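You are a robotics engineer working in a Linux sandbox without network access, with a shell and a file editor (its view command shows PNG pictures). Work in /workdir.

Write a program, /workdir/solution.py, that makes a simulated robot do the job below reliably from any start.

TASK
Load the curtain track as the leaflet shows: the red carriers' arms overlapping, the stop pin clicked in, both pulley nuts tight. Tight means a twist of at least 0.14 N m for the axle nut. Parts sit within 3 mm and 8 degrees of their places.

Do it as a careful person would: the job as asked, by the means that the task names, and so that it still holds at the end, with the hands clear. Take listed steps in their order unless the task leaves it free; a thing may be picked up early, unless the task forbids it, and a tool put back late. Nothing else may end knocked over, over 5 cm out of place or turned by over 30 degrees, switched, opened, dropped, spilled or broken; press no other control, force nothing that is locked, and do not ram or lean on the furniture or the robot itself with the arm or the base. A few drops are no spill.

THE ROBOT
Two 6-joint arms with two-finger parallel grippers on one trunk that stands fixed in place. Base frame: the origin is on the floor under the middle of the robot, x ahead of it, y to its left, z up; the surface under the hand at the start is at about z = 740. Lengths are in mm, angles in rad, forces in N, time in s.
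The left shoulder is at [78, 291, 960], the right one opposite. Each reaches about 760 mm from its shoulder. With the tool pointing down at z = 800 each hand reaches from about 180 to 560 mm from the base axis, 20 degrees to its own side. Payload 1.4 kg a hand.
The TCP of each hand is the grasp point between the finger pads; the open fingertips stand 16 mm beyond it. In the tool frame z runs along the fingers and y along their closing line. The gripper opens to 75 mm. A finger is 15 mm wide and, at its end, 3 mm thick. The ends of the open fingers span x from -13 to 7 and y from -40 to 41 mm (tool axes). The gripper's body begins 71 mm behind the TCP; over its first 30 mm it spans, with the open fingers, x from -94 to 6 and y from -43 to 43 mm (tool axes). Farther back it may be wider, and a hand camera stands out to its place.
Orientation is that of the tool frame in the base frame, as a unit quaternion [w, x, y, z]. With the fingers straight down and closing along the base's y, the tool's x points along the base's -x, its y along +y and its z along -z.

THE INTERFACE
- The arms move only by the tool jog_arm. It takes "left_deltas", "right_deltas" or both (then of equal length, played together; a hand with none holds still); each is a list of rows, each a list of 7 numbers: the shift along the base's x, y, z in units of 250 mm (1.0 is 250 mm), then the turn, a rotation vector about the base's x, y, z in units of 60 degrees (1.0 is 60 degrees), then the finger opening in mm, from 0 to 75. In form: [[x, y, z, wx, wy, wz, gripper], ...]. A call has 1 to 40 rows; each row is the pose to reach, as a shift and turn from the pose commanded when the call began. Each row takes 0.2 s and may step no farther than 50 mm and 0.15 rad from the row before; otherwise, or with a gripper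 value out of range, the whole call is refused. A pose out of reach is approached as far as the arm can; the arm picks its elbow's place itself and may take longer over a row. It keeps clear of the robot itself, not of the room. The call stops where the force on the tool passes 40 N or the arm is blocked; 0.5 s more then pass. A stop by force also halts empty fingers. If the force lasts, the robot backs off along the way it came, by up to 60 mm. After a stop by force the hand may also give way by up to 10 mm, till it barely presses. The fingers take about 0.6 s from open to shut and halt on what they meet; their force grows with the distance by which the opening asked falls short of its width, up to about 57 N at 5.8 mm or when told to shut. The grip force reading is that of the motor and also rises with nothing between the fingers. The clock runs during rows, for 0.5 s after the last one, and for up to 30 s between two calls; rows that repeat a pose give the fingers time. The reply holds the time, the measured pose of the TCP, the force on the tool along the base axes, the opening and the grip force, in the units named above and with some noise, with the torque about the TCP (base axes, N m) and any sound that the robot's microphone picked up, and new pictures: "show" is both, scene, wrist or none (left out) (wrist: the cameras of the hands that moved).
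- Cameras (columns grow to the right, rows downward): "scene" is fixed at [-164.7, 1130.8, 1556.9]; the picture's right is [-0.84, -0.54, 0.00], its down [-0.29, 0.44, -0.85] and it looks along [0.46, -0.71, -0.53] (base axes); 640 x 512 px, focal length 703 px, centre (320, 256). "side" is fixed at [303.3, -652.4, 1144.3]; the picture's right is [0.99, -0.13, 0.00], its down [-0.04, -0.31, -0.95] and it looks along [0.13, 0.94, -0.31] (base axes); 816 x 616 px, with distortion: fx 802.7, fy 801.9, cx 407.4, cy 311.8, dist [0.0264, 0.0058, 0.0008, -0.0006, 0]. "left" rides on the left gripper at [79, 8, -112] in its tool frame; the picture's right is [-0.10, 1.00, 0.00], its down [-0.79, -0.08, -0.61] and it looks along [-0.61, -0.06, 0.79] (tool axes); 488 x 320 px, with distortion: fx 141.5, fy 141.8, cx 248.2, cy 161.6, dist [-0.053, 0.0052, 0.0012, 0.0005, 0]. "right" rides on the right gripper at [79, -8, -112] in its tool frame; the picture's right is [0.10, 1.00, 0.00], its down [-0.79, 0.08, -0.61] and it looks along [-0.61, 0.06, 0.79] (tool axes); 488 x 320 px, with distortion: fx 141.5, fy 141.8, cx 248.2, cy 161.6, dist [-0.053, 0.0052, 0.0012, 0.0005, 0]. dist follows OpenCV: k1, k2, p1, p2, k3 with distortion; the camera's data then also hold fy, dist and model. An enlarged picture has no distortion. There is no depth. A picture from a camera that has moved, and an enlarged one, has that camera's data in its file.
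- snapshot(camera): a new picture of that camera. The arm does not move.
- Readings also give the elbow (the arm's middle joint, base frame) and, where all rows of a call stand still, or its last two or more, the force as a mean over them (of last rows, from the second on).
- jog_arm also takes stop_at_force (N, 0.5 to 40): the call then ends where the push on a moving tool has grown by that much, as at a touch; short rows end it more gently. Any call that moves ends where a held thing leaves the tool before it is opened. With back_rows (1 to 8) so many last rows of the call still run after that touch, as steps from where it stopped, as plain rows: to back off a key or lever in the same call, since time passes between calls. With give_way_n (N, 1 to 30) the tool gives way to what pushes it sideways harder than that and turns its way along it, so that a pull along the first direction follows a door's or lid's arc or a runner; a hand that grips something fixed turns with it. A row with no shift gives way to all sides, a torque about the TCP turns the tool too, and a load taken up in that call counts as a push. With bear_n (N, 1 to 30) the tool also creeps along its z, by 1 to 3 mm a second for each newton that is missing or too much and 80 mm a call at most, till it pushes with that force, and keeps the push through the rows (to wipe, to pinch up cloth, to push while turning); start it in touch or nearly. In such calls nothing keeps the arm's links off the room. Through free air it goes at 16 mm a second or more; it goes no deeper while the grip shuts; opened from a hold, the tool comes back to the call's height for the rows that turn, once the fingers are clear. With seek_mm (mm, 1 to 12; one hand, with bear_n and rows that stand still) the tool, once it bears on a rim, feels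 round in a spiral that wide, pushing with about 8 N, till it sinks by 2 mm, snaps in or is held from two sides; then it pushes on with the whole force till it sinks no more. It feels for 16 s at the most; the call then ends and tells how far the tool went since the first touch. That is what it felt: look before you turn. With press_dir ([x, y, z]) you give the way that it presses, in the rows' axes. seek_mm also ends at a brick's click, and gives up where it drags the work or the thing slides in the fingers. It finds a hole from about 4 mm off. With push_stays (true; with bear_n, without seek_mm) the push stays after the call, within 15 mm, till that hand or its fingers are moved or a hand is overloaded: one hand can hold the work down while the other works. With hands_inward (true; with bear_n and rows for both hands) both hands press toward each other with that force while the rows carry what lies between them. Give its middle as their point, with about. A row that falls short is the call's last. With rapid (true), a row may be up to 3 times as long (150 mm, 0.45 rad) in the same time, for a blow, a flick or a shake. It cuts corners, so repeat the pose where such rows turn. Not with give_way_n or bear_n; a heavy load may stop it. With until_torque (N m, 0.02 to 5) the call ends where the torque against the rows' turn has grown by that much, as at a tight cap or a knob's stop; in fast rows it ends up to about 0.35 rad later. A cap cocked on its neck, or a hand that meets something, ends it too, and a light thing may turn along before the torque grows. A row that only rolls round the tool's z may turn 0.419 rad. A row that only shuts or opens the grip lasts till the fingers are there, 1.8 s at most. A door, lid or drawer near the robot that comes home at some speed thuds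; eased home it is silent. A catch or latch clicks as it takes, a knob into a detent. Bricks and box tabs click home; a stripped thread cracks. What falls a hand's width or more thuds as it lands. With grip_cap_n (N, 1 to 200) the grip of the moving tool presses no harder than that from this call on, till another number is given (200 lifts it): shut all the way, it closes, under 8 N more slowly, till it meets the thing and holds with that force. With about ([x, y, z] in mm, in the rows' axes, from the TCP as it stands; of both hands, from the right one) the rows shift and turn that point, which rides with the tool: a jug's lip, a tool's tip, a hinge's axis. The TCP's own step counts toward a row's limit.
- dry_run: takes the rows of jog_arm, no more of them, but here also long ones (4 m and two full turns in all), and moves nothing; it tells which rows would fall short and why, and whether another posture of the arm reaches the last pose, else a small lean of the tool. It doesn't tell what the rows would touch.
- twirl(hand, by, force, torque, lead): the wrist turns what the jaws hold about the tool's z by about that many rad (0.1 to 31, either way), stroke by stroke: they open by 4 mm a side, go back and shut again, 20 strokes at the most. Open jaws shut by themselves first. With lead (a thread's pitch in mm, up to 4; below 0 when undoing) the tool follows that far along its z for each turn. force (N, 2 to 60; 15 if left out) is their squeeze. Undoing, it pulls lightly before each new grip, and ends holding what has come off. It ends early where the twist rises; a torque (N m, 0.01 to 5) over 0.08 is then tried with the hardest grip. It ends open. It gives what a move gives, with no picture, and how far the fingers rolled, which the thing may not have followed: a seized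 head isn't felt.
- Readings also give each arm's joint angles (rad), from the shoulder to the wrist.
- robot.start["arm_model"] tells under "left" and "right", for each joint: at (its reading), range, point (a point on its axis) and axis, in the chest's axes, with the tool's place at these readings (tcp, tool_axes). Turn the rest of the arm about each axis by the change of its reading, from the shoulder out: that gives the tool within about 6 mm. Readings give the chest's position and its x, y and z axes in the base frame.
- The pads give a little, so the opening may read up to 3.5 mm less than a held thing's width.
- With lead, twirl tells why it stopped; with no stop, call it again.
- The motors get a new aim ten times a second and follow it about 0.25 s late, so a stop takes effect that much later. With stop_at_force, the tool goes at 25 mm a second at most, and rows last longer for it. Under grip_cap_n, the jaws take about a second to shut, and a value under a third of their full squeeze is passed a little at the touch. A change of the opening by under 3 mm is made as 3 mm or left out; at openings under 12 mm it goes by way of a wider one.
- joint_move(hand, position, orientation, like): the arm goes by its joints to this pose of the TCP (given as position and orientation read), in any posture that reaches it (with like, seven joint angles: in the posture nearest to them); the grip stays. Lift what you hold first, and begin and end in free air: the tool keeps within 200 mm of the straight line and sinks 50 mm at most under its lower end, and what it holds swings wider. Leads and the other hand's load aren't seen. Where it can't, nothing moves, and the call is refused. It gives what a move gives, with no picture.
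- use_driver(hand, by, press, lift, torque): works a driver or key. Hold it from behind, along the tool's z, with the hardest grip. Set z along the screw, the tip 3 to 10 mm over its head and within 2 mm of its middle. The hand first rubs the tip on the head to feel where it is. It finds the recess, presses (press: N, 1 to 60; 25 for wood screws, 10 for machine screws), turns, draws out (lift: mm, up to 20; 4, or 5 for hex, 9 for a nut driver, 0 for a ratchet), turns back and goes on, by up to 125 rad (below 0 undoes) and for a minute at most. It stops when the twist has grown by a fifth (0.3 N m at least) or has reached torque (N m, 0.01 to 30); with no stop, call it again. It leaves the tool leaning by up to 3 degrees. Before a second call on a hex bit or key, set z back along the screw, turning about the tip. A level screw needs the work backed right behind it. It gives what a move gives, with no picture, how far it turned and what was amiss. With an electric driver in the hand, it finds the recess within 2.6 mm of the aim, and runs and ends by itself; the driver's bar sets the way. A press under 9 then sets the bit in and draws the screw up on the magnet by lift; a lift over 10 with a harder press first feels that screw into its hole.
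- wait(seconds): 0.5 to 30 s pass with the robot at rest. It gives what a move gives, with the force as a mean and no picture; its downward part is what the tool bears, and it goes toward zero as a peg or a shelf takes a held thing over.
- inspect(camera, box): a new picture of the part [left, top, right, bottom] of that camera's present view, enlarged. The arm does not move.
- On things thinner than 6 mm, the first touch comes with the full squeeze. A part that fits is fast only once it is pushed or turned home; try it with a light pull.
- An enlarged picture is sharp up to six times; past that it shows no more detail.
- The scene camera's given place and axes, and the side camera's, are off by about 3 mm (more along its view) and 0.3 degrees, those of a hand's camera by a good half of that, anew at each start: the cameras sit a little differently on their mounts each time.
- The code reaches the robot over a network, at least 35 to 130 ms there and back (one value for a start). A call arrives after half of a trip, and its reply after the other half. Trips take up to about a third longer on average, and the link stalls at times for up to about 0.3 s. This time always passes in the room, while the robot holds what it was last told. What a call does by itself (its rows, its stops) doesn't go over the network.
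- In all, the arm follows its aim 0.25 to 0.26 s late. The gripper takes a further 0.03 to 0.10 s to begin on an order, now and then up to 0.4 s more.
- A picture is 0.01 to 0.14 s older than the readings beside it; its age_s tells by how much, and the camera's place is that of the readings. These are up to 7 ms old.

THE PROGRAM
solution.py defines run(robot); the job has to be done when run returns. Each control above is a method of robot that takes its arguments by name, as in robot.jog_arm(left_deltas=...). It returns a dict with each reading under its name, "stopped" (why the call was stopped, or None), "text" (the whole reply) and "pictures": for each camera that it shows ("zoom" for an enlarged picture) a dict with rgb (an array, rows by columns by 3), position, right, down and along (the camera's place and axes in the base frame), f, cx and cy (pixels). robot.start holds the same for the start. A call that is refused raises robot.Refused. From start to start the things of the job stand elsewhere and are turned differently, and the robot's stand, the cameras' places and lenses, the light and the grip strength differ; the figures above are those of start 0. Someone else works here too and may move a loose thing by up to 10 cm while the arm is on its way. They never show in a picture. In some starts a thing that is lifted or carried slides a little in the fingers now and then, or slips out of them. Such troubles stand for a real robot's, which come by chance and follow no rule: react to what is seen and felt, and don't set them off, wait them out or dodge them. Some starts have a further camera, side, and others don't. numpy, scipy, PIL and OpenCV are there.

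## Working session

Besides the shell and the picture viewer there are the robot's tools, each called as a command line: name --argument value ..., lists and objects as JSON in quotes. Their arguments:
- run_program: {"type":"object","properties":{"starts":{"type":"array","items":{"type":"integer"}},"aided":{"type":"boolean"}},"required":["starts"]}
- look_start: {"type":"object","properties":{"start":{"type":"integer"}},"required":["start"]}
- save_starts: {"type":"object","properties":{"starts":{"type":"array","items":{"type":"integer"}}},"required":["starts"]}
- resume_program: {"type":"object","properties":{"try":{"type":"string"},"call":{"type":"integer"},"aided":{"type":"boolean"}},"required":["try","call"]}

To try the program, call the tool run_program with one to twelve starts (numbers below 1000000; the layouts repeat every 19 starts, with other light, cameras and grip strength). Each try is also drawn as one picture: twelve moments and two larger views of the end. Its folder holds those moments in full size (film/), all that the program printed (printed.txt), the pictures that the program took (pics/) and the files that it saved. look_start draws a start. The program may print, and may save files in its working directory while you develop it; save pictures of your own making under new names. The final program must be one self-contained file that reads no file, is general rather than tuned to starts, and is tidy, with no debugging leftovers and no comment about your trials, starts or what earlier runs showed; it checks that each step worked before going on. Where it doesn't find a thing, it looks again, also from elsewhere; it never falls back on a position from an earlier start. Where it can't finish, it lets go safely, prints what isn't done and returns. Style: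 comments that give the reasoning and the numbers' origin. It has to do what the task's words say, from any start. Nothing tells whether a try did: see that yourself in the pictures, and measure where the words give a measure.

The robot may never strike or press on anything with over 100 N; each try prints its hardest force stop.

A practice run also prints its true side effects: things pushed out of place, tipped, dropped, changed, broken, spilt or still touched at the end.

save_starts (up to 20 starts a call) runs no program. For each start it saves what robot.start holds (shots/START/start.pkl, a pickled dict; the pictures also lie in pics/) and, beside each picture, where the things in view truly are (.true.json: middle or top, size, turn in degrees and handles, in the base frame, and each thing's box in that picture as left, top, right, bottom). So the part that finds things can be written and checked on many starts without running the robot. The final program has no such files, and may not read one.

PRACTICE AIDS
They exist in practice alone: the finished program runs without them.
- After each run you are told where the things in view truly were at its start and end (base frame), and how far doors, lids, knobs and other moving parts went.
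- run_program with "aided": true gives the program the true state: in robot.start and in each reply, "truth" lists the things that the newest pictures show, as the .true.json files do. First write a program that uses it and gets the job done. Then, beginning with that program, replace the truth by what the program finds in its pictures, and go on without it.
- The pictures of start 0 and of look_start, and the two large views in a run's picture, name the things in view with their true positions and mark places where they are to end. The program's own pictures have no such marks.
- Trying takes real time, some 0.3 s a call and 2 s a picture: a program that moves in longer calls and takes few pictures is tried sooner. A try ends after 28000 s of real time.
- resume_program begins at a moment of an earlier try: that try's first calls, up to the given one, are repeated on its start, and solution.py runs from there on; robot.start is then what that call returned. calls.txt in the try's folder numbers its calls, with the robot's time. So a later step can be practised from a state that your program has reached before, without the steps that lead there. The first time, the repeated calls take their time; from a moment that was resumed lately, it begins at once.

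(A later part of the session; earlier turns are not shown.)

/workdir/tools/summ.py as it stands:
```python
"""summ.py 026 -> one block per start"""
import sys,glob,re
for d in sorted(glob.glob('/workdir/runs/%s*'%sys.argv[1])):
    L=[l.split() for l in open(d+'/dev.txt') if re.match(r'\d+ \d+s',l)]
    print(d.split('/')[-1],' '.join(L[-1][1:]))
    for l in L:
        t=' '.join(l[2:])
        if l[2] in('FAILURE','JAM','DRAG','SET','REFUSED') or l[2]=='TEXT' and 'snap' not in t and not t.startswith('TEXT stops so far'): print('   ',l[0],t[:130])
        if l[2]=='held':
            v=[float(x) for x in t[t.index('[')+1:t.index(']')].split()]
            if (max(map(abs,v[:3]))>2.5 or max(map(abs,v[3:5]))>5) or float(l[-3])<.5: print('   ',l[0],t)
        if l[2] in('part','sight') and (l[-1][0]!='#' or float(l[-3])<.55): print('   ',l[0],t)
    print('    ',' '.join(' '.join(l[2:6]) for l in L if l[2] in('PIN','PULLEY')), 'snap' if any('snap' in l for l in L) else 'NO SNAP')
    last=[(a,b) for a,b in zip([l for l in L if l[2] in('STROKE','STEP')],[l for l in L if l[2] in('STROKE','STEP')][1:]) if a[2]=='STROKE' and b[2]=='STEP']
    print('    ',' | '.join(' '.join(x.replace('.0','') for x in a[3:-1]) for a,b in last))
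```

run_program --starts '[212,213,214,215,216,217,218,219,220,221,222,223]'

```text
start 212: the program ran to its end; ended at 1756 s after 1427 calls; force stops 0; side effects: none; picture: runs/042_start212/film.png
truly, at the start (base frame, mm): curtain glider middle [475.0, 214.0, 767.0], turned -82.0 degrees; curtain glider middle [531.0, 34.0, 767.0], turned -77.0 degrees; curtain glider middle [412.0, 0.0, 767.0], turned -106.0 degrees; curtain glider middle [514.0, -124.0, 767.0], turned -118.0 degrees; master carrier middle [415.0, 245.0, 767.0], turned -115.0 degrees; master carrier middle [536.0, 208.0, 767.0], turned 98.0 degrees; curtain glider middle [495.0, 124.0, 767.0], turned -88.0 degrees; curtain glider middle [407.0, 171.0, 767.0], turned -58.0 degrees; curtain glider middle [525.0, -22.0, 767.0], turned -119.0 degrees; curtain glider middle [433.0, 59.0, 767.0], turned -128.0 degrees; cord pulley middle [572.0, 436.0, 747.0], turned -96.0 degrees; cord pulley middle [462.0, 514.0, 747.0], turned -84.0 degrees; stop pin middle [602.0, -130.0, 763.0], turned -90.0 degrees; axle nut middle [376.0, 344.0, 747.0], turned -156.0 degrees; axle nut middle [405.0, 405.0, 747.0], turned -153.0 degrees
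truly, at the end (base frame, mm): curtain glider middle [576.0, 390.0, 808.0], turned -91.0 degrees; curtain glider middle [576.0, 177.0, 808.0], turned -91.0 degrees; curtain glider middle [578.0, 146.0, 808.0], turned -89.0 degrees; curtain glider middle [576.0, 85.0, 808.0], turned -91.0 degrees; master carrier middle [577.0, 247.0, 808.0], turned -90.0 degrees; master carrier middle [577.0, 227.0, 808.0], turned 89.0 degrees; curtain glider middle [577.0, 328.0, 808.0], turned -91.0 degrees; curtain glider middle [576.0, 360.0, 808.0], turned -91.0 degrees; curtain glider middle [576.0, 115.0, 808.0], turned -91.0 degrees; curtain glider middle [578.0, 297.0, 808.0], turned -90.0 degrees; cord pulley middle [629.0, 85.0, 788.0], turned -34.0 degrees; cord pulley middle [629.0, 375.0, 788.0], turned -107.0 degrees; stop pin middle [577.0, 66.0, 793.0], turned -36.0 degrees; axle nut middle [629.0, 375.0, 803.0], turned -166.0 degrees; axle nut middle [629.0, 85.0, 803.0], turned 113.0 degrees
runner 1 (a glider): the left arm was stopped: stopped in row 6 (left hand): the held thing left the tool; the commanded pose is now the measured one
axle nut 1: the left arm was stopped: stopped in row 6 (left hand): the held thing left the tool; the commanded pose is now the measured one
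The curtain track is loaded.

start 213: the program ran to its end; ended at 1826 s after 1517 calls; force stops 0; side effects: none; picture: runs/042_start213/film.png
truly, at the start (base frame, mm): curtain glider middle [418.0, 206.0, 767.0], turned -79.0 degrees; curtain glider middle [397.0, 80.0, 767.0], turned -70.0 degrees; curtain glider middle [393.0, -4.0, 767.0], turned -117.0 degrees; curtain glider middle [518.0, -4.0, 767.0], turned -74.0 degrees; master carrier middle [504.0, 393.0, 767.0], turned -78.0 degrees; master carrier middle [528.0, 203.0, 767.0], turned 69.0 degrees; curtain glider middle [493.0, 280.0, 767.0], turned -78.0 degrees; curtain glider middle [547.0, 87.0, 767.0], turned -58.0 degrees; curtain glider middle [470.0, -22.0, 767.0], turned -85.0 degrees; curtain glider middle [546.0, -145.0, 767.0], turned -112.0 degrees; cord pulley middle [617.0, 415.0, 747.0], turned -94.0 degrees; cord pulley middle [412.0, 496.0, 747.0], turned -53.0 degrees; stop pin middle [602.0, -130.0, 763.0], turned -90.0 degrees; axle nut middle [368.0, 352.0, 747.0], turned 179.0 degrees; axle nut middle [385.0, 408.0, 747.0], turned 177.0 degrees
truly, at the end (base frame, mm): curtain glider middle [576.0, 358.0, 808.0], turned -90.0 degrees; curtain glider middle [576.0, 297.0, 808.0], turned -90.0 degrees; curtain glider middle [577.0, 146.0, 808.0], turned -89.0 degrees; curtain glider middle [577.0, 177.0, 808.0], turned -91.0 degrees; master carrier middle [578.0, 247.0, 808.0], turned -91.0 degrees; master carrier middle [577.0, 226.0, 808.0], turned 89.0 degrees; curtain glider middle [577.0, 388.0, 808.0], turned -92.0 degrees; curtain glider middle [577.0, 327.0, 808.0], turned -90.0 degrees; curtain glider middle [578.0, 115.0, 808.0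], turned -91.0 degrees; curtain glider middle [576.0, 84.0, 808.0], turned -90.0 degrees; cord pulley middle [629.0, 84.0, 788.0], turned -77.0 degrees; cord pulley middle [629.0, 375.0, 788.0], turned -73.0 degrees; stop pin middle [577.0, 66.0, 793.0], turned -34.0 degrees; axle nut middle [629.0, 85.0, 803.0], turned 150.0 degrees; axle nut middle [629.0, 375.0, 803.0], turned 171.0 degrees
axle nut 2: a nut is no longer where it was
The curtain track is loaded.

start 214: the program ran to its end; ended at 1394 s after 1045 calls; force stops 0; side effects: none; picture: runs/042_start214/film.png
truly, at the start (base frame, mm): curtain glider middle [413.0, 160.0, 767.0], turned -105.0 degrees; curtain glider middle [362.0, 52.0, 767.0], turned -93.0 degrees; curtain glider middle [535.0, 50.0, 767.0], turned -73.0 degrees; curtain glider middle [454.0, -145.0, 767.0], turned -110.0 degrees; master carrier middle [405.0, 241.0, 767.0], turned -66.0 degrees; master carrier middle [516.0, 256.0, 767.0], turned 63.0 degrees; curtain glider middle [490.0, 142.0, 767.0], turned -101.0 degrees; curtain glider middle [449.0, 69.0, 767.0], turned -78.0 degrees; curtain glider middle [588.0, -48.0, 767.0], turned -79.0 degrees; curtain glider middle [463.0, 17.0, 767.0], turned -95.0 degrees; cord pulley middle [519.0, 374.0, 747.0], turned -110.0 degrees; cord pulley middle [582.0, 515.0, 747.0], turned -72.0 degrees; stop pin middle [602.0, -130.0, 763.0], turned -90.0 degrees; axle nut middle [422.0, 394.0, 747.0], turned -155.0 degrees; axle nut middle [371.0, 454.0, 747.0], turned 148.0 degrees
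truly, at the end (base frame, mm): curtain glider middle [576.0, 389.0, 808.0], turned -91.0 degrees; curtain glider middle [577.0, 298.0, 808.0], turned -89.0 degrees; curtain glider middle [577.0, 178.0, 808.0], turned -89.0 degrees; curtain glider middle [578.0, 84.0, 808.0], turned -90.0 degrees; master carrier middle [578.0, 248.0, 808.0], turned -90.0 degrees; master carrier middle [577.0, 227.0, 808.0], turned 90.0 degrees; curtain glider middle [576.0, 359.0, 808.0], turned -91.0 degrees; curtain glider middle [577.0, 328.0, 808.0], turned -89.0 degrees; curtain glider middle [576.0, 116.0, 808.0], turned -90.0 degrees; curtain glider middle [577.0, 146.0, 808.0], turned -90.0 degrees; cord pulley middle [581.0, 370.0, 747.0], turned -110.0 degrees; cord pulley middle [630.0, 375.0, 788.0], turned -83.0 degrees; stop pin middle [577.0, 66.0, 793.0], turned -39.0 degrees; axle nut middle [422.0, 394.0, 747.0], turned -155.0 degrees; axle nut middle [371.0, 454.0, 747.0], turned 148.0 degrees
pulley 2: a pulley is no longer where it was
pulley 2: no hand can get at the pulley where it is
pulley 2: no hand can get at the pulley where it is
pulley 2: no hand can get at the pulley where it is
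pulley 2: no hand can get at the pulley where it is
pulley 2: no hand can get at the pulley where it is
pulley 2: no hand can get at the pulley where it is
pulley 2: no hand can get at the pulley where it is
Not done: pulley 2, axle nut 1, axle nut 2, last check of the runners' places

start 215: the program ran to its end; ended at 1690 s after 1433 calls; force stops 0; side effects: none; picture: runs/042_start215/film.png
truly, at the start (base frame, mm): curtain glider middle [530.0, 226.0, 767.0], turned -87.0 degrees; curtain glider middle [422.0, 53.0, 767.0], turned -105.0 degrees; curtain glider middle [415.0, -14.0, 767.0], turned -81.0 degrees; curtain glider middle [421.0, -115.0, 767.0], turned -68.0 degrees; master carrier middle [476.0, 401.0, 767.0], turned -71.0 degrees; master carrier middle [402.0, 238.0, 767.0], turned 72.0 degrees; curtain glider middle [430.0, 130.0, 767.0], turned -113.0 degrees; curtain glider middle [489.0, 168.0, 767.0], turned -104.0 degrees; curtain glider middle [518.0, 81.0, 767.0], turned -88.0 degrees; curtain glider middle [522.0, -30.0, 767.0], turned -102.0 degrees; cord pulley middle [556.0, 454.0, 747.0], turned -54.0 degrees; cord pulley middle [436.0, 518.0, 747.0], turned -67.0 degrees; stop pin middle [602.0, -130.0, 763.0], turned -90.0 degrees; axle nut middle [384.0, 368.0, 747.0], turned 174.0 degrees; axle nut middle [387.0, 454.0, 747.0], turned 151.0 degrees
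truly, at the end (base frame, mm): curtain glider middle [576.0, 389.0, 808.0], turned -90.0 degrees; curtain glider middle [578.0, 177.0, 808.0], turned -90.0 degrees; curtain glider middle [577.0, 146.0, 808.0], turned -90.0 degrees; curtain glider middle [577.0, 85.0, 808.0], turned -90.0 degrees; master carrier middle [578.0, 247.0, 808.0], turned -90.0 degrees; master carrier middle [578.0, 226.0, 808.0], turned 89.0 degrees; curtain glider middle [578.0, 328.0, 808.0], turned -90.0 degrees; curtain glider middle [576.0, 358.0, 808.0], turned -91.0 degrees; curtain glider middle [578.0, 296.0, 808.0], turned -89.0 degrees; curtain glider middle [577.0, 115.0, 808.0], turned -90.0 degrees; cord pulley middle [629.0, 375.0, 788.0], turned -7.0 degrees; cord pulley middle [629.0, 85.0, 788.0], turned -85.0 degrees; stop pin middle [577.0, 66.0, 793.0], turned -34.0 degrees; axle nut middle [629.0, 85.0, 803.0], turned 147.0 degrees; axle nut middle [629.0, 375.0, 803.0], turned 136.0 degrees
pulley 1: the left arm was stopped: stopped in row 5 (left hand): the held thing left the tool; the commanded pose is now the measured one
The curtain track is loaded.

start 216: the program ran to its end; ended at 1795 s after 1413 calls; force stops 0; side effects: none; picture: runs/042_start216/film.png
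truly, at the start (base frame, mm): curtain glider middle [414.0, 141.0, 767.0], turned -109.0 degrees; curtain glider middle [367.0, 59.0, 767.0], turned -86.0 degrees; curtain glider middle [528.0, 19.0, 767.0], turned -118.0 degrees; curtain glider middle [466.0, -156.0, 767.0], turned -72.0 degrees; master carrier middle [533.0, 238.0, 767.0], turned -122.0 degrees; master carrier middle [430.0, 247.0, 767.0], turned 92.0 degrees; curtain glider middle [508.0, 158.0, 767.0], turned -67.0 degrees; curtain glider middle [419.0, 74.0, 767.0], turned -91.0 degrees; curtain glider middle [491.0, 74.0, 767.0], turned -66.0 degrees; curtain glider middle [564.0, -60.0, 767.0], turned -60.0 degrees; cord pulley middle [510.0, 388.0, 747.0], turned -82.0 degrees; cord pulley middle [497.0, 530.0, 747.0], turned -73.0 degrees; stop pin middle [602.0, -130.0, 763.0], turned -90.0 degrees; axle nut middle [424.0, 370.0, 747.0], turned -152.0 degrees; axle nut middle [400.0, 424.0, 747.0], turned 171.0 degrees
truly, at the end (base frame, mm): curtain glider middle [577.0, 358.0, 808.0], turned -90.0 degrees; curtain glider middle [577.0, 178.0, 808.0], turned -88.0 degrees; curtain glider middle [578.0, 146.0, 808.0], turned -89.0 degrees; curtain glider middle [577.0, 85.0, 808.0], turned -91.0 degrees; master carrier middle [578.0, 247.0, 808.0], turned -91.0 degrees; master carrier middle [577.0, 227.0, 808.0], turned 89.0 degrees; curtain glider middle [576.0, 388.0, 808.0], turned -90.0 degrees; curtain glider middle [578.0, 328.0, 808.0], turned -90.0 degrees; curtain glider middle [577.0, 297.0, 808.0], turned -89.0 degrees; curtain glider middle [576.0, 115.0, 808.0], turned -91.0 degrees; cord pulley middle [630.0, 85.0, 788.0], turned -103.0 degrees; cord pulley middle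 [629.0, 375.0, 788.0], turned -88.0 degrees; stop pin middle [577.0, 66.0, 793.0], turned -31.0 degrees; axle nut middle [629.0, 85.0, 803.0], turned 168.0 degrees; axle nut middle [629.0, 375.0, 803.0], turned 160.0 degrees
axle nut 2: a nut is no longer where it was
The curtain track is loaded.

start 217: the program ran to its end; ended at 1664 s after 1416 calls; force stops 0; side effects: none; picture: runs/042_start217/film.png
truly, at the start (base frame, mm): curtain glider middle [524.0, 66.0, 767.0], turned -92.0 degrees; curtain glider middle [384.0, 116.0, 767.0], turned -73.0 degrees; curtain glider middle [390.0, 39.0, 767.0], turned -66.0 degrees; curtain glider middle [417.0, -122.0, 767.0], turned -91.0 degrees; master carrier middle [519.0, 278.0, 767.0], turned -90.0 degrees; master carrier middle [472.0, 316.0, 767.0], turned 92.0 degrees; curtain glider middle [461.0, 191.0, 767.0], turned -115.0 degrees; curtain glider middle [602.0, 13.0, 767.0], turned -111.0 degrees; curtain glider middle [548.0, -72.0, 767.0], turned -122.0 degrees; curtain glider middle [481.0, -120.0, 767.0], turned -78.0 degrees; cord pulley middle [574.0, 472.0, 747.0], turned -77.0 degrees; cord pulley middle [474.0, 440.0, 747.0], turned -103.0 degrees; stop pin middle [602.0, -130.0, 763.0], turned -90.0 degrees; axle nut middle [404.0, 412.0, 747.0], turned 155.0 degrees; axle nut middle [379.0, 361.0, 747.0], turned -163.0 degrees
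truly, at the end (base frame, mm): curtain glider middle [578.0, 328.0, 808.0], turned -91.0 degrees; curtain glider middle [576.0, 358.0, 808.0], turned -90.0 degrees; curtain glider middle [578.0, 297.0, 808.0], turned -91.0 degrees; curtain glider middle [577.0, 84.0, 808.0], turned -91.0 degrees; master carrier middle [578.0, 247.0, 808.0], turned -91.0 degrees; master carrier middle [577.0, 227.0, 808.0], turned 89.0 degrees; curtain glider middle [576.0, 388.0, 808.0], turned -90.0 degrees; curtain glider middle [577.0, 178.0, 808.0], turned -91.0 degrees; curtain glider middle [577.0, 146.0, 808.0], turned -91.0 degrees; curtain glider middle [577.0, 115.0, 808.0], turned -91.0 degrees; cord pulley middle [629.0, 85.0, 788.0], turned -57.0 degrees; cord pulley middle [629.0, 375.0, 788.0], turned -107.0 degrees; stop pin middle [577.0, 66.0, 793.0], turned -33.0 degrees; axle nut middle [629.0, 375.0, 803.0], turned 142.0 degrees; axle nut middle [629.0, 85.0, 803.0], turned 172.0 degrees
runner 1 (a glider): the left arm was stopped: stopped in row 6 (left hand): the held thing left the tool; the commanded pose is now the measured one
pulley 1: a pulley is no longer where it was
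The curtain track is loaded.

start 218: the program ran to its end; ended at 1699 s after 1422 calls; force stops 0; side effects: none; picture: runs/042_start218/film.png
truly, at the start (base frame, mm): curtain glider middle [474.0, 198.0, 767.0], turned -73.0 degrees; curtain glider middle [523.0, 113.0, 767.0], turned -125.0 degrees; curtain glider middle [371.0, 110.0, 767.0], turned -63.0 degrees; curtain glider middle [486.0, -136.0, 767.0], turned -109.0 degrees; master carrier middle [398.0, 269.0, 767.0], turned -110.0 degrees; master carrier middle [605.0, 215.0, 767.0], turned 83.0 degrees; curtain glider middle [436.0, 135.0, 767.0], turned -91.0 degrees; curtain glider middle [420.0, 194.0, 767.0], turned -102.0 degrees; curtain glider middle [409.0, 13.0, 767.0], turned -81.0 degrees; curtain glider middle [528.0, 26.0, 767.0], turned -100.0 degrees; cord pulley middle [536.0, 425.0, 747.0], turned -83.0 degrees; cord pulley middle [513.0, 506.0, 747.0], turned -96.0 degrees; stop pin middle [602.0, -130.0, 763.0], turned -90.0 degrees; axle nut middle [429.0, 344.0, 747.0], turned -176.0 degrees; axle nut middle [383.0, 451.0, 747.0], turned -173.0 degrees
truly, at the end (base frame, mm): curtain glider middle [577.0, 389.0, 808.0], turned -92.0 degrees; curtain glider middle [577.0, 178.0, 808.0], turned -91.0 degrees; curtain glider middle [577.0, 297.0, 808.0], turned -90.0 degrees; curtain glider middle [577.0, 85.0, 808.0], turned -91.0 degrees; master carrier middle [578.0, 247.0, 808.0], turned -90.0 degrees; master carrier middle [578.0, 227.0, 808.0], turned 89.0 degrees; curtain glider middle [578.0, 327.0, 808.0], turned -90.0 degrees; curtain glider middle [576.0, 358.0, 808.0], turned -90.0 degrees; curtain glider middle [577.0, 115.0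, 808.0], turned -90.0 degrees; curtain glider middle [577.0, 146.0, 808.0], turned -91.0 degrees; cord pulley middle [630.0, 85.0, 788.0], turned -54.0 degrees; cord pulley middle [629.0, 376.0, 788.0], turned -114.0 degrees; stop pin middle [577.0, 66.0, 793.0], turned -33.0 degrees; axle nut middle [629.0, 85.0, 803.0], turned 150.0 degrees; axle nut middle [629.0, 375.0, 803.0], turned 169.0 degrees
runner 4 (a glider): the left arm was stopped: stopped in row 6 (left hand): the held thing left the tool; the commanded pose is now the measured one
pulley 2: the left arm was stopped: stopped in row 12 (left hand): the held thing left the tool; the commanded pose is now the measured one
The curtain track is loaded.

start 219: the program ran to its end; ended at 1744 s after 1431 calls; force stops 0; side effects: none; picture: runs/042_start219/film.png
truly, at the start (base frame, mm): curtain glider middle [409.0, 134.0, 767.0], turned -95.0 degrees; curtain glider middle [396.0, 64.0, 767.0], turned -112.0 degrees; curtain glider middle [530.0, -115.0, 767.0], turned -86.0 degrees; curtain glider middle [372.0, -88.0, 767.0], turned -106.0 degrees; master carrier middle [389.0, 238.0, 767.0], turned -84.0 degrees; master carrier middle [542.0, 242.0, 767.0], turned 114.0 degrees; curtain glider middle [485.0, 178.0, 767.0], turned -105.0 degrees; curtain glider middle [496.0, 91.0, 767.0], turned -58.0 degrees; curtain glider middle [438.0, -25.0, 767.0], turned -72.0 degrees; curtain glider middle [514.0, -10.0, 767.0], turned -121.0 degrees; cord pulley middle [571.0, 485.0, 747.0], turned -68.0 degrees; cord pulley middle [540.0, 413.0, 747.0], turned -90.0 degrees; stop pin middle [602.0, -130.0, 763.0], turned -90.0 degrees; axle nut middle [407.0, 361.0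, 747.0], turned -162.0 degrees; axle nut middle [404.0, 449.0, 747.0], turned -173.0 degrees
truly, at the end (base frame, mm): curtain glider middle [576.0, 357.0, 808.0], turned -90.0 degrees; curtain glider middle [576.0, 297.0, 808.0], turned -90.0 degrees; curtain glider middle [576.0, 85.0, 808.0], turned -90.0 degrees; curtain glider middle [576.0, 115.0, 808.0], turned -89.0 degrees; master carrier middle [578.0, 247.0, 808.0], turned -90.0 degrees; master carrier middle [577.0, 227.0, 808.0], turned 89.0 degrees; curtain glider middle [576.0, 389.0, 808.0], turned -90.0 degrees; curtain glider middle [577.0, 327.0, 808.0], turned -90.0 degrees; curtain glider middle [577.0, 147.0, 808.0], turned -89.0 degrees; curtain glider middle [577.0, 177.0, 808.0], turned -90.0 degrees; cord pulley middle [629.0, 375.0, 788.0], turned -79.0 degrees; cord pulley middle [629.0, 85.0, 788.0], turned -62.0 degrees; stop pin middle [577.0, 66.0, 793.0], turned -34.0 degrees; axle nut middle [629.0, 85.0, 803.0], turned 169.0 degrees; axle nut middle [629.0, 375.0, 803.0], turned 164.0 degrees
The curtain track is loaded.

start 220: the program ran to its end; ended at 1689 s after 1399 calls; force stops 0; side effects: none; picture: runs/042_start220/film.png
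truly, at the start (base frame, mm): curtain glider middle [431.0, 220.0, 767.0], turned -95.0 degrees; curtain glider middle [371.0, 209.0, 767.0], turned -103.0 degrees; curtain glider middle [526.0, 86.0, 767.0], turned -109.0 degrees; curtain glider middle [363.0, 61.0, 767.0], turned -95.0 degrees; master carrier middle [420.0, 321.0, 767.0], turned -79.0 degrees; master carrier middle [484.0, 280.0, 767.0], turned 83.0 degrees; curtain glider middle [435.0, 131.0, 767.0], turned -78.0 degrees; curtain glider middle [544.0, 12.0, 767.0], turned -111.0 degrees; curtain glider middle [604.0, -4.0, 767.0], turned -102.0 degrees; curtain glider middle [474.0, -81.0, 767.0], turned -103.0 degrees; cord pulley middle [490.0, 420.0, 747.0], turned -68.0 degrees; cord pulley middle [583.0, 554.0, 747.0], turned -114.0 degrees; stop pin middle [602.0, -130.0, 763.0], turned -90.0 degrees; axle nut middle [366.0, 382.0, 747.0], turned -175.0 degrees; axle nut middle [503.0, 556.0, 747.0], turned -146.0 degrees
truly, at the end (base frame, mm): curtain glider middle [577.0, 388.0, 808.0], turned -89.0 degrees; curtain glider middle [577.0, 358.0, 808.0], turned -90.0 degrees; curtain glider middle [577.0, 297.0, 808.0], turned -91.0 degrees; curtain glider middle [577.0, 177.0, 808.0], turned -91.0 degrees; master carrier middle [577.0, 247.0, 808.0], turned -91.0 degrees; master carrier middle [577.0, 227.0, 808.0], turned 90.0 degrees; curtain glider middle [577.0, 327.0, 808.0], turned -91.0 degrees; curtain glider middle [576.0, 146.0, 808.0], turned -91.0 degrees; curtain glider middle [576.0, 115.0, 808.0], turned -90.0 degrees; curtain glider middle [576.0, 84.0, 808.0], turned -89.0 degrees; cord pulley middle [629.0, 85.0, 788.0], turned -42.0 degrees; cord pulley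 middle [630.0, 375.0, 788.0], turned -119.0 degrees; stop pin middle [577.0, 66.0, 793.0], turned -39.0 degrees; axle nut middle [629.0, 85.0, 803.0], turned 149.0 degrees; axle nut middle [629.0, 375.0, 803.0], turned -177.0 degrees
The curtain track is loaded.

start 221: the program ran to its end; ended at 1712 s after 1363 calls; force stops 0; side effects: none; picture: runs/042_start221/film.png
truly, at the start (base frame, mm): curtain glider middle [450.0, 251.0, 767.0], turned -73.0 degrees; curtain glider middle [376.0, 124.0, 767.0], turned -80.0 degrees; curtain glider middle [424.0, 2.0, 767.0], turned -112.0 degrees; curtain glider middle [438.0, -145.0, 767.0], turned -82.0 degrees; master carrier middle [393.0, 294.0, 767.0], turned -102.0 degrees; master carrier middle [530.0, 206.0, 767.0], turned 72.0 degrees; curtain glider middle [426.0, 176.0, 767.0], turned -114.0 degrees; curtain glider middle [476.0, 80.0, 767.0], turned -116.0 degrees; curtain glider middle [532.0, 28.0, 767.0], turned -87.0 degrees; curtain glider middle [524.0, -118.0, 767.0], turned -58.0 degrees; cord pulley middle [554.0, 444.0, 747.0], turned -76.0 degrees; cord pulley middle [499.0, 522.0, 747.0], turned -62.0 degrees; stop pin middle [602.0, -130.0, 763.0], turned -90.0 degrees; axle nut middle [374.0, 372.0, 747.0], turned -180.0 degrees; axle nut middle [400.0, 464.0, 747.0], turned -171.0 degrees
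truly, at the end (base frame, mm): curtain glider middle [577.0, 389.0, 808.0], turned -90.0 degrees; curtain glider middle [578.0, 327.0, 808.0], turned -90.0 degrees; curtain glider middle [578.0, 146.0, 808.0], turned -91.0 degrees; curtain glider middle [577.0, 85.0, 808.0], turned -91.0 degrees; master carrier middle [578.0, 246.0, 808.0], turned -90.0 degrees; master carrier middle [577.0, 226.0, 808.0], turned 89.0 degrees; curtain glider middle [577.0, 358.0, 808.0], turned -91.0 degrees; curtain glider middle [577.0, 296.0, 808.0], turned -90.0 degrees; curtain glider middle [576.0, 177.0, 808.0], turned -91.0 degrees; curtain glider middle [577.0, 115.0, 808.0], turned -91.0 degrees; cord pulley middle [629.0, 85.0, 788.0], turned -114.0 degrees; cord pulley middle [629.0, 375.0, 788.0], turned -39.0 degrees; stop pin middle [577.0, 66.0, 793.0], turned -43.0 degrees; axle nut middle [629.0, 85.0, 803.0], turned 147.0 degrees; axle nut middle [629.0, 375.0, 803.0], turned 166.0 degrees
pulley 2: a pulley is no longer where it was
The curtain track is loaded.

start 222: the program ran to its end; ended at 1562 s after 1300 calls; force stops 0; side effects: none; picture: runs/042_start222/film.png
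truly, at the start (base frame, mm): curtain glider middle [384.0, 163.0, 767.0], turned -110.0 degrees; curtain glider middle [416.0, 55.0, 767.0], turned -105.0 degrees; curtain glider middle [401.0, 1.0, 767.0], turned -85.0 degrees; curtain glider middle [533.0, -60.0, 767.0], turned -61.0 degrees; master carrier middle [373.0, 317.0, 767.0], turned -105.0 degrees; master carrier middle [523.0, 245.0, 767.0], turned 102.0 degrees; curtain glider middle [429.0, 277.0, 767.0], turned -69.0 degrees; curtain glider middle [467.0, 150.0, 767.0], turned -81.0 degrees; curtain glider middle [482.0, 21.0, 767.0], turned -55.0 degrees; curtain glider middle [519.0, -112.0, 767.0], turned -81.0 degrees; cord pulley middle [522.0, 412.0, 747.0], turned -122.0 degrees; cord pulley middle [593.0, 538.0, 747.0], turned -114.0 degrees; stop pin middle [602.0, -130.0, 763.0], turned -90.0 degrees; axle nut middle [413.0, 396.0, 747.0], turned 152.0 degrees; axle nut middle [387.0, 516.0, 747.0], turned -171.0 degrees
truly, at the end (base frame, mm): curtain glider middle [577.0, 358.0, 808.0], turned -92.0 degrees; curtain glider middle [577.0, 297.0, 808.0], turned -89.0 degrees; curtain glider middle [577.0, 146.0, 808.0], turned -90.0 degrees; curtain glider middle [578.0, 116.0, 808.0], turned -91.0 degrees; master carrier middle [578.0, 247.0, 808.0], turned -91.0 degrees; master carrier middle [577.0, 226.0, 808.0], turned 89.0 degrees; curtain glider middle [577.0, 389.0, 808.0], turned -91.0 degrees; curtain glider middle [576.0, 328.0, 808.0], turned -90.0 degrees; curtain glider middle [576.0, 177.0, 808.0], turned -91.0 degrees; curtain glider middle [577.0, 86.0, 808.0], turned -91.0 degrees; cord pulley middle [630.0, 85.0, 788.0], turned -127.0 degrees; cord pulley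 middle [629.0, 376.0, 788.0], turned -139.0 degrees; stop pin middle [577.0, 66.0, 793.0], turned -34.0 degrees; axle nut middle [629.0, 85.0, 803.0], turned 118.0 degrees; axle nut middle [629.0, 375.0, 803.0], turned 166.0 degrees
The curtain track is loaded.

start 223: the program ran to its end; ended at 1728 s after 1552 calls; force stops 0; side effects: none; picture: runs/042_start223/film.png
truly, at the start (base frame, mm): curtain glider middle [466.0, 263.0, 767.0], turned -65.0 degrees; curtain glider middle [436.0, 205.0, 767.0], turned -89.0 degrees; curtain glider middle [422.0, -25.0, 767.0], turned -113.0 degrees; curtain glider middle [517.0, -123.0, 767.0], turned -79.0 degrees; master carrier middle [390.0, 276.0, 767.0], turned -64.0 degrees; master carrier middle [532.0, 205.0, 767.0], turned 61.0 degrees; curtain glider middle [431.0, 135.0, 767.0], turned -117.0 degrees; curtain glider middle [502.0, 69.0, 767.0], turned -106.0 degrees; curtain glider middle [535.0, -36.0, 767.0], turned -123.0 degrees; curtain glider middle [442.0, 47.0, 767.0], turned -92.0 degrees; cord pulley middle [513.0, 380.0, 747.0], turned -117.0 degrees; cord pulley middle [595.0, 479.0, 747.0], turned -103.0 degrees; stop pin middle [602.0, -130.0, 763.0], turned -90.0 degrees; axle nut middle [399.0, 345.0, 747.0], turned -160.0 degrees; axle nut middle [412.0, 416.0, 747.0], turned 169.0 degrees
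truly, at the end (base frame, mm): curtain glider middle [577.0, 388.0, 808.0], turned -91.0 degrees; curtain glider middle [576.0, 357.0, 808.0], turned -91.0 degrees; curtain glider middle [577.0, 146.0, 808.0], turned -91.0 degrees; curtain glider middle [576.0, 84.0, 808.0], turned -90.0 degrees; master carrier middle [578.0, 247.0, 808.0], turned -90.0 degrees; master carrier middle [578.0, 226.0, 808.0], turned 89.0 degrees; curtain glider middle [578.0, 327.0, 808.0], turned -90.0 degrees; curtain glider middle [577.0, 297.0, 808.0], turned -90.0 degrees; curtain glider middle [577.0, 115.0, 808.0], turned -93.0 degrees; curtain glider middle [577.0, 177.0, 808.0], turned -90.0 degrees; cord pulley middle [629.0, 85.0, 788.0], turned -126.0 degrees; cord pulley middle [629.0, 375.0, 788.0], turned -85.0 degrees; stop pin middle [577.0, 66.0, 793.0], turned -33.0 degrees; axle nut middle [629.0, 85.0, 803.0], turned 165.0 degrees; axle nut middle [629.0, 375.0, 803.0], turned 160.0 degrees
The curtain track is loaded.
```

```bash
cd /workdir && ls && wc -l src/*.py && OMP_NUM_THREADS=1 python tools/summ.py 042 2>&1 | cut -c1-220 | head -120
```

```text
build.py
lay.py
pics
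runs
shots
solution.py
src
start0
tools
   263 src/10_geom.py
    95 src/20_shapes.py
   201 src/30_vision.py
   132 src/35_detect.py
   320 src/40_arm.py
   215 src/50_bench.py
   406 src/60_handling.py
   350 src/70_job.py
    13 src/90_run.py
  1995 total
042_start212 1756s END real 2316 cpu 327
    37 TEXT stopped in row 6 (left hand): the held thing left the tool; the commanded pose is now the measured one
    38 FAILURE the left arm was stopped: stopped in row 6 (left hand): the held thing left the tool; the commanded pose is now the measur
    817 TEXT stopped in row 6 (left hand): the held thing left the tool; the commanded pose is now the measured one
    818 FAILURE the left arm was stopped: stopped in row 6 (left hand): the held thing left the tool; the commanded pose is now the measur
    1058 SET DOWN [399.7 354.5 743.8] -133.21 28.00 [-0.3 1.1 1.2 1.3 1.4 0.5]
     PIN [0.0 21.1 33.0] PULLEY [52.0 330.0 39.5] PULLEY [51.9 39.8 39.7] snap
     [2 2 6 11 10 16 11 16 26 28] | [14 28 36]
042_start213 1826s END real 2421 cpu 354
    610 SET DOWN [498.2 -17.7 740.0] -179.85 0.00 [0.6 0.9 1.3 0.5 1.8 0.6]
    801 DRAG left [-18.4 11.8 28.8] [6.1 -3.5 -7.1] [15.3 26.6 0.0]
    825 SET DOWN [497.0 432.3 740.0] 29.47 0.00 [-0.4 0.7 2.2 -0.5 1.3 -0.2]
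    1096 part [-1.2 -0.1 -0.1 -0.0 -0.0 0.1] 0.01 125 #460
    1096 FAILURE a nut is no longer where it was
     PIN [-0.0 21.1 32.8] PULLEY [51.9 329.9 39.5] PULLEY [51.9 39.8 39.5] snap
     [1 7 5 9 15 15 24 26 48] | [5 2 3 4 8 10 11 18 20 29 43]
042_start214 1394s END real 2144 cpu 464
    73 JAM
    545 SET DOWN [497.4 -8.1 740.0] -0.14 0.00 [0.6 0.8 1.5 0.3 1.9 0.6]
    801 part [-9.8 -5.0 0.0 -0.0 -0.0 -3.1] 0.08 238 #372
    801 FAILURE a pulley is no longer where it was
    836 FAILURE no hand can get at the pulley where it is
    870 FAILURE no hand can get at the pulley where it is
    904 FAILURE no hand can get at the pulley where it is
    938 FAILURE no hand can get at the pulley where it is
    972 FAILURE no hand can get at the pulley where it is
    1006 FAILURE no hand can get at the pulley where it is
    1040 FAILURE no hand can get at the pulley where it is
     PIN [0.0 21.1 32.9] PULLEY [52.0 330.1 40.1] snap
     
042_start215 1690s END real 2260 cpu 308
    214 held [-0.4 3.2 -0.8 4.1 0.2 -0.4] 0.79 196 #86
    518 held [-0.2 3.1 -0.7 3.9 0.0 -0.3] 0.79 196 #226
    759 TEXT heard: thud | stopped in row 5 (left hand): the held thing left the tool; the commanded pose is now the measured one
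    760 FAILURE the left arm was stopped: stopped in row 5 (left hand): the held thing left the tool; the commanded pose is now the measur
     PIN [0.1 21.0 32.9] PULLEY [52.0 330.4 39.5] PULLEY [51.8 39.7 39.7] snap
     [3 2 5 3 11 17 17 17 33 39] | [22 36 30]
042_start216 1795s END real 2347 cpu 326
    75 JAM
    475 JAM
    551 SET DOWN [496.0 -18.8 740.0] -0.06 0.00 [0.6 0.9 1.3 0.5 1.8 0.6]
    619 SET DOWN [471.0 -18.7 740.0] -0.06 0.00 [0.6 0.8 1.5 0.5 1.8 0.6]
    1040 part [-0.4 0.3 -0.0 0.0 0.0 0.0] 0.00 163 #450
    1040 FAILURE a nut is no longer where it was
     PIN [0.1 21.0 33.0] PULLEY [52.0 330.4 39.7] PULLEY [52.1 40.3 40.1] snap
     [1 4 7 4 12 16 15 14 21 24 41 31] | [20 24 33 24 24 16 18 37]
042_start217 1664s END real 2251 cpu 318
    40 TEXT stopped in row 6 (left hand): the held thing left the tool; the commanded pose is now the measured one
    41 FAILURE the left arm was stopped: stopped in row 6 (left hand): the held thing left the tool; the commanded pose is now the measur
    90 held [0.2 -2.9 -0.7 -3.7 -0.2 -0.5] 0.81 196 #30
    726 part [15.6 -8.2 0.1 0.0 0.1 0.6] 0.07 326 #346
    726 FAILURE a pulley is no longer where it was
    834 held [2.6 -2.7 2.8 0.3 0.4 0.0] 0.75 253 #380
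     PIN [0.1 21.0 32.9] PULLEY [52.0 330.0 39.8] PULLEY [51.9 39.8 39.9] snap
     [6 1 7 3 9 8 18 23 26 33] | [17 25 43 32]
042_start218 1699s END real 2304 cpu 323
    151 JAM
    242 TEXT stopped in row 6 (left hand): the held thing left the tool; the commanded pose is now the measured one
    243 FAILURE the left arm was stopped: stopped in row 6 (left hand): the held thing left the tool; the commanded pose is now the measur
    413 SET DOWN [493.5 219.3 740.0] -179.91 0.00 [0.2 0.7 1.7 0.4 1.7 0.2]
    808 TEXT stopped in row 12 (left hand): the held thing left the tool; the commanded pose is now the measured one
    809 FAILURE the left arm was stopped: stopped in row 12 (left hand): the held thing left the tool; the commanded pose is now the measu
     PIN [0.0 21.1 32.9] PULLEY [52.0 330.3 39.6] PULLEY [51.8 39.7 39.7] snap
     [3 2 3 10 14 12 23 23 24 33 23 16 4 26] | [23 35 28]
042_start219 1744s END real 2245 cpu 296
    373 JAM
    842 sight left [7.2 3.8 6.4 -0.4 -0.2 -0.5] 0.18 570 #381
     PIN [0.1 21.1 33.0] PULLEY [51.9 330.0 39.4] PULLEY [51.9 39.8 39.5] snap
     [4 2 3 3 5 4 15 20 13 23 38 35] | [1 5 13 19 24 21 40 38]
042_start220 1689s END real 2284 cpu 313
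    66 JAM
    87 JAM
     PIN [0.0 21.0 33.1] PULLEY [52.1 330.6 39.9] PULLEY [51.9 39.7 40.1] snap
     [2 1 12 15 17 23 23 33 22 19 15 36] | [3 5 5 5 8 16 17 19 6 22 27 38]
042_start221 1712s END real 2253 cpu 304
    66 JAM
    471 SET DOWN [498.2 -10.6 740.0] -0.04 0.00 [0.6 0.9 1.3 0.5 1.8 0.6]
    739 part [-5.8 -4.5 -0.0 -0.0 0.0 -1.0] 0.03 217 #358
    739 FAILURE a pulley is no longer where it was
     PIN [-0.1 21.1 32.9] PULLEY [52.0 330.3 39.4] PULLEY [51.9 39.8 39.6] snap
     [5 3 5 11 18 12 18 19 23 38 36] | [19 20 11 18 25 31 38]
042_start222 1562s END real 2139 cpu 285
    184 JAM
    250 JAM
    534 held [-1.1 0.9 6.2 0.7 -0.5 -0.1] 0.77 220 #258
     PIN [0.0 21.2 32.9] PULLEY [52.0 330.1 39.6] PULLEY [51.9 40.0 39.6] snap
     [3 6 5 5 11 12 16 20 23 33 26] | [7 6 3 2 3 10 12 16 18 10 23 26 30]
042_start223 1728s END real 2319 cpu 311
    370 held [-0.1 2.6 -1.5 3.4 -0.0 0.1] 0.78 291 #148
    693 SET DOWN [495.0 -19.2 740.0] 179.86 0.00 [0.6 1.0 1.1 0.7 1.8 0.6]
    917 held [0.5 0.1 -3.3 0.8 -3.9 -0.1] 0.65 279 #392
     PIN [0.1 21.0 32.9] PULLEY [52.0 330.4 39.7] PULLEY [52.1 40.3 39.9] snap
     [2 2 6 11 10 11 11 17 20 19 33 26] | [5 4 9 12 16 27 20 36]
```

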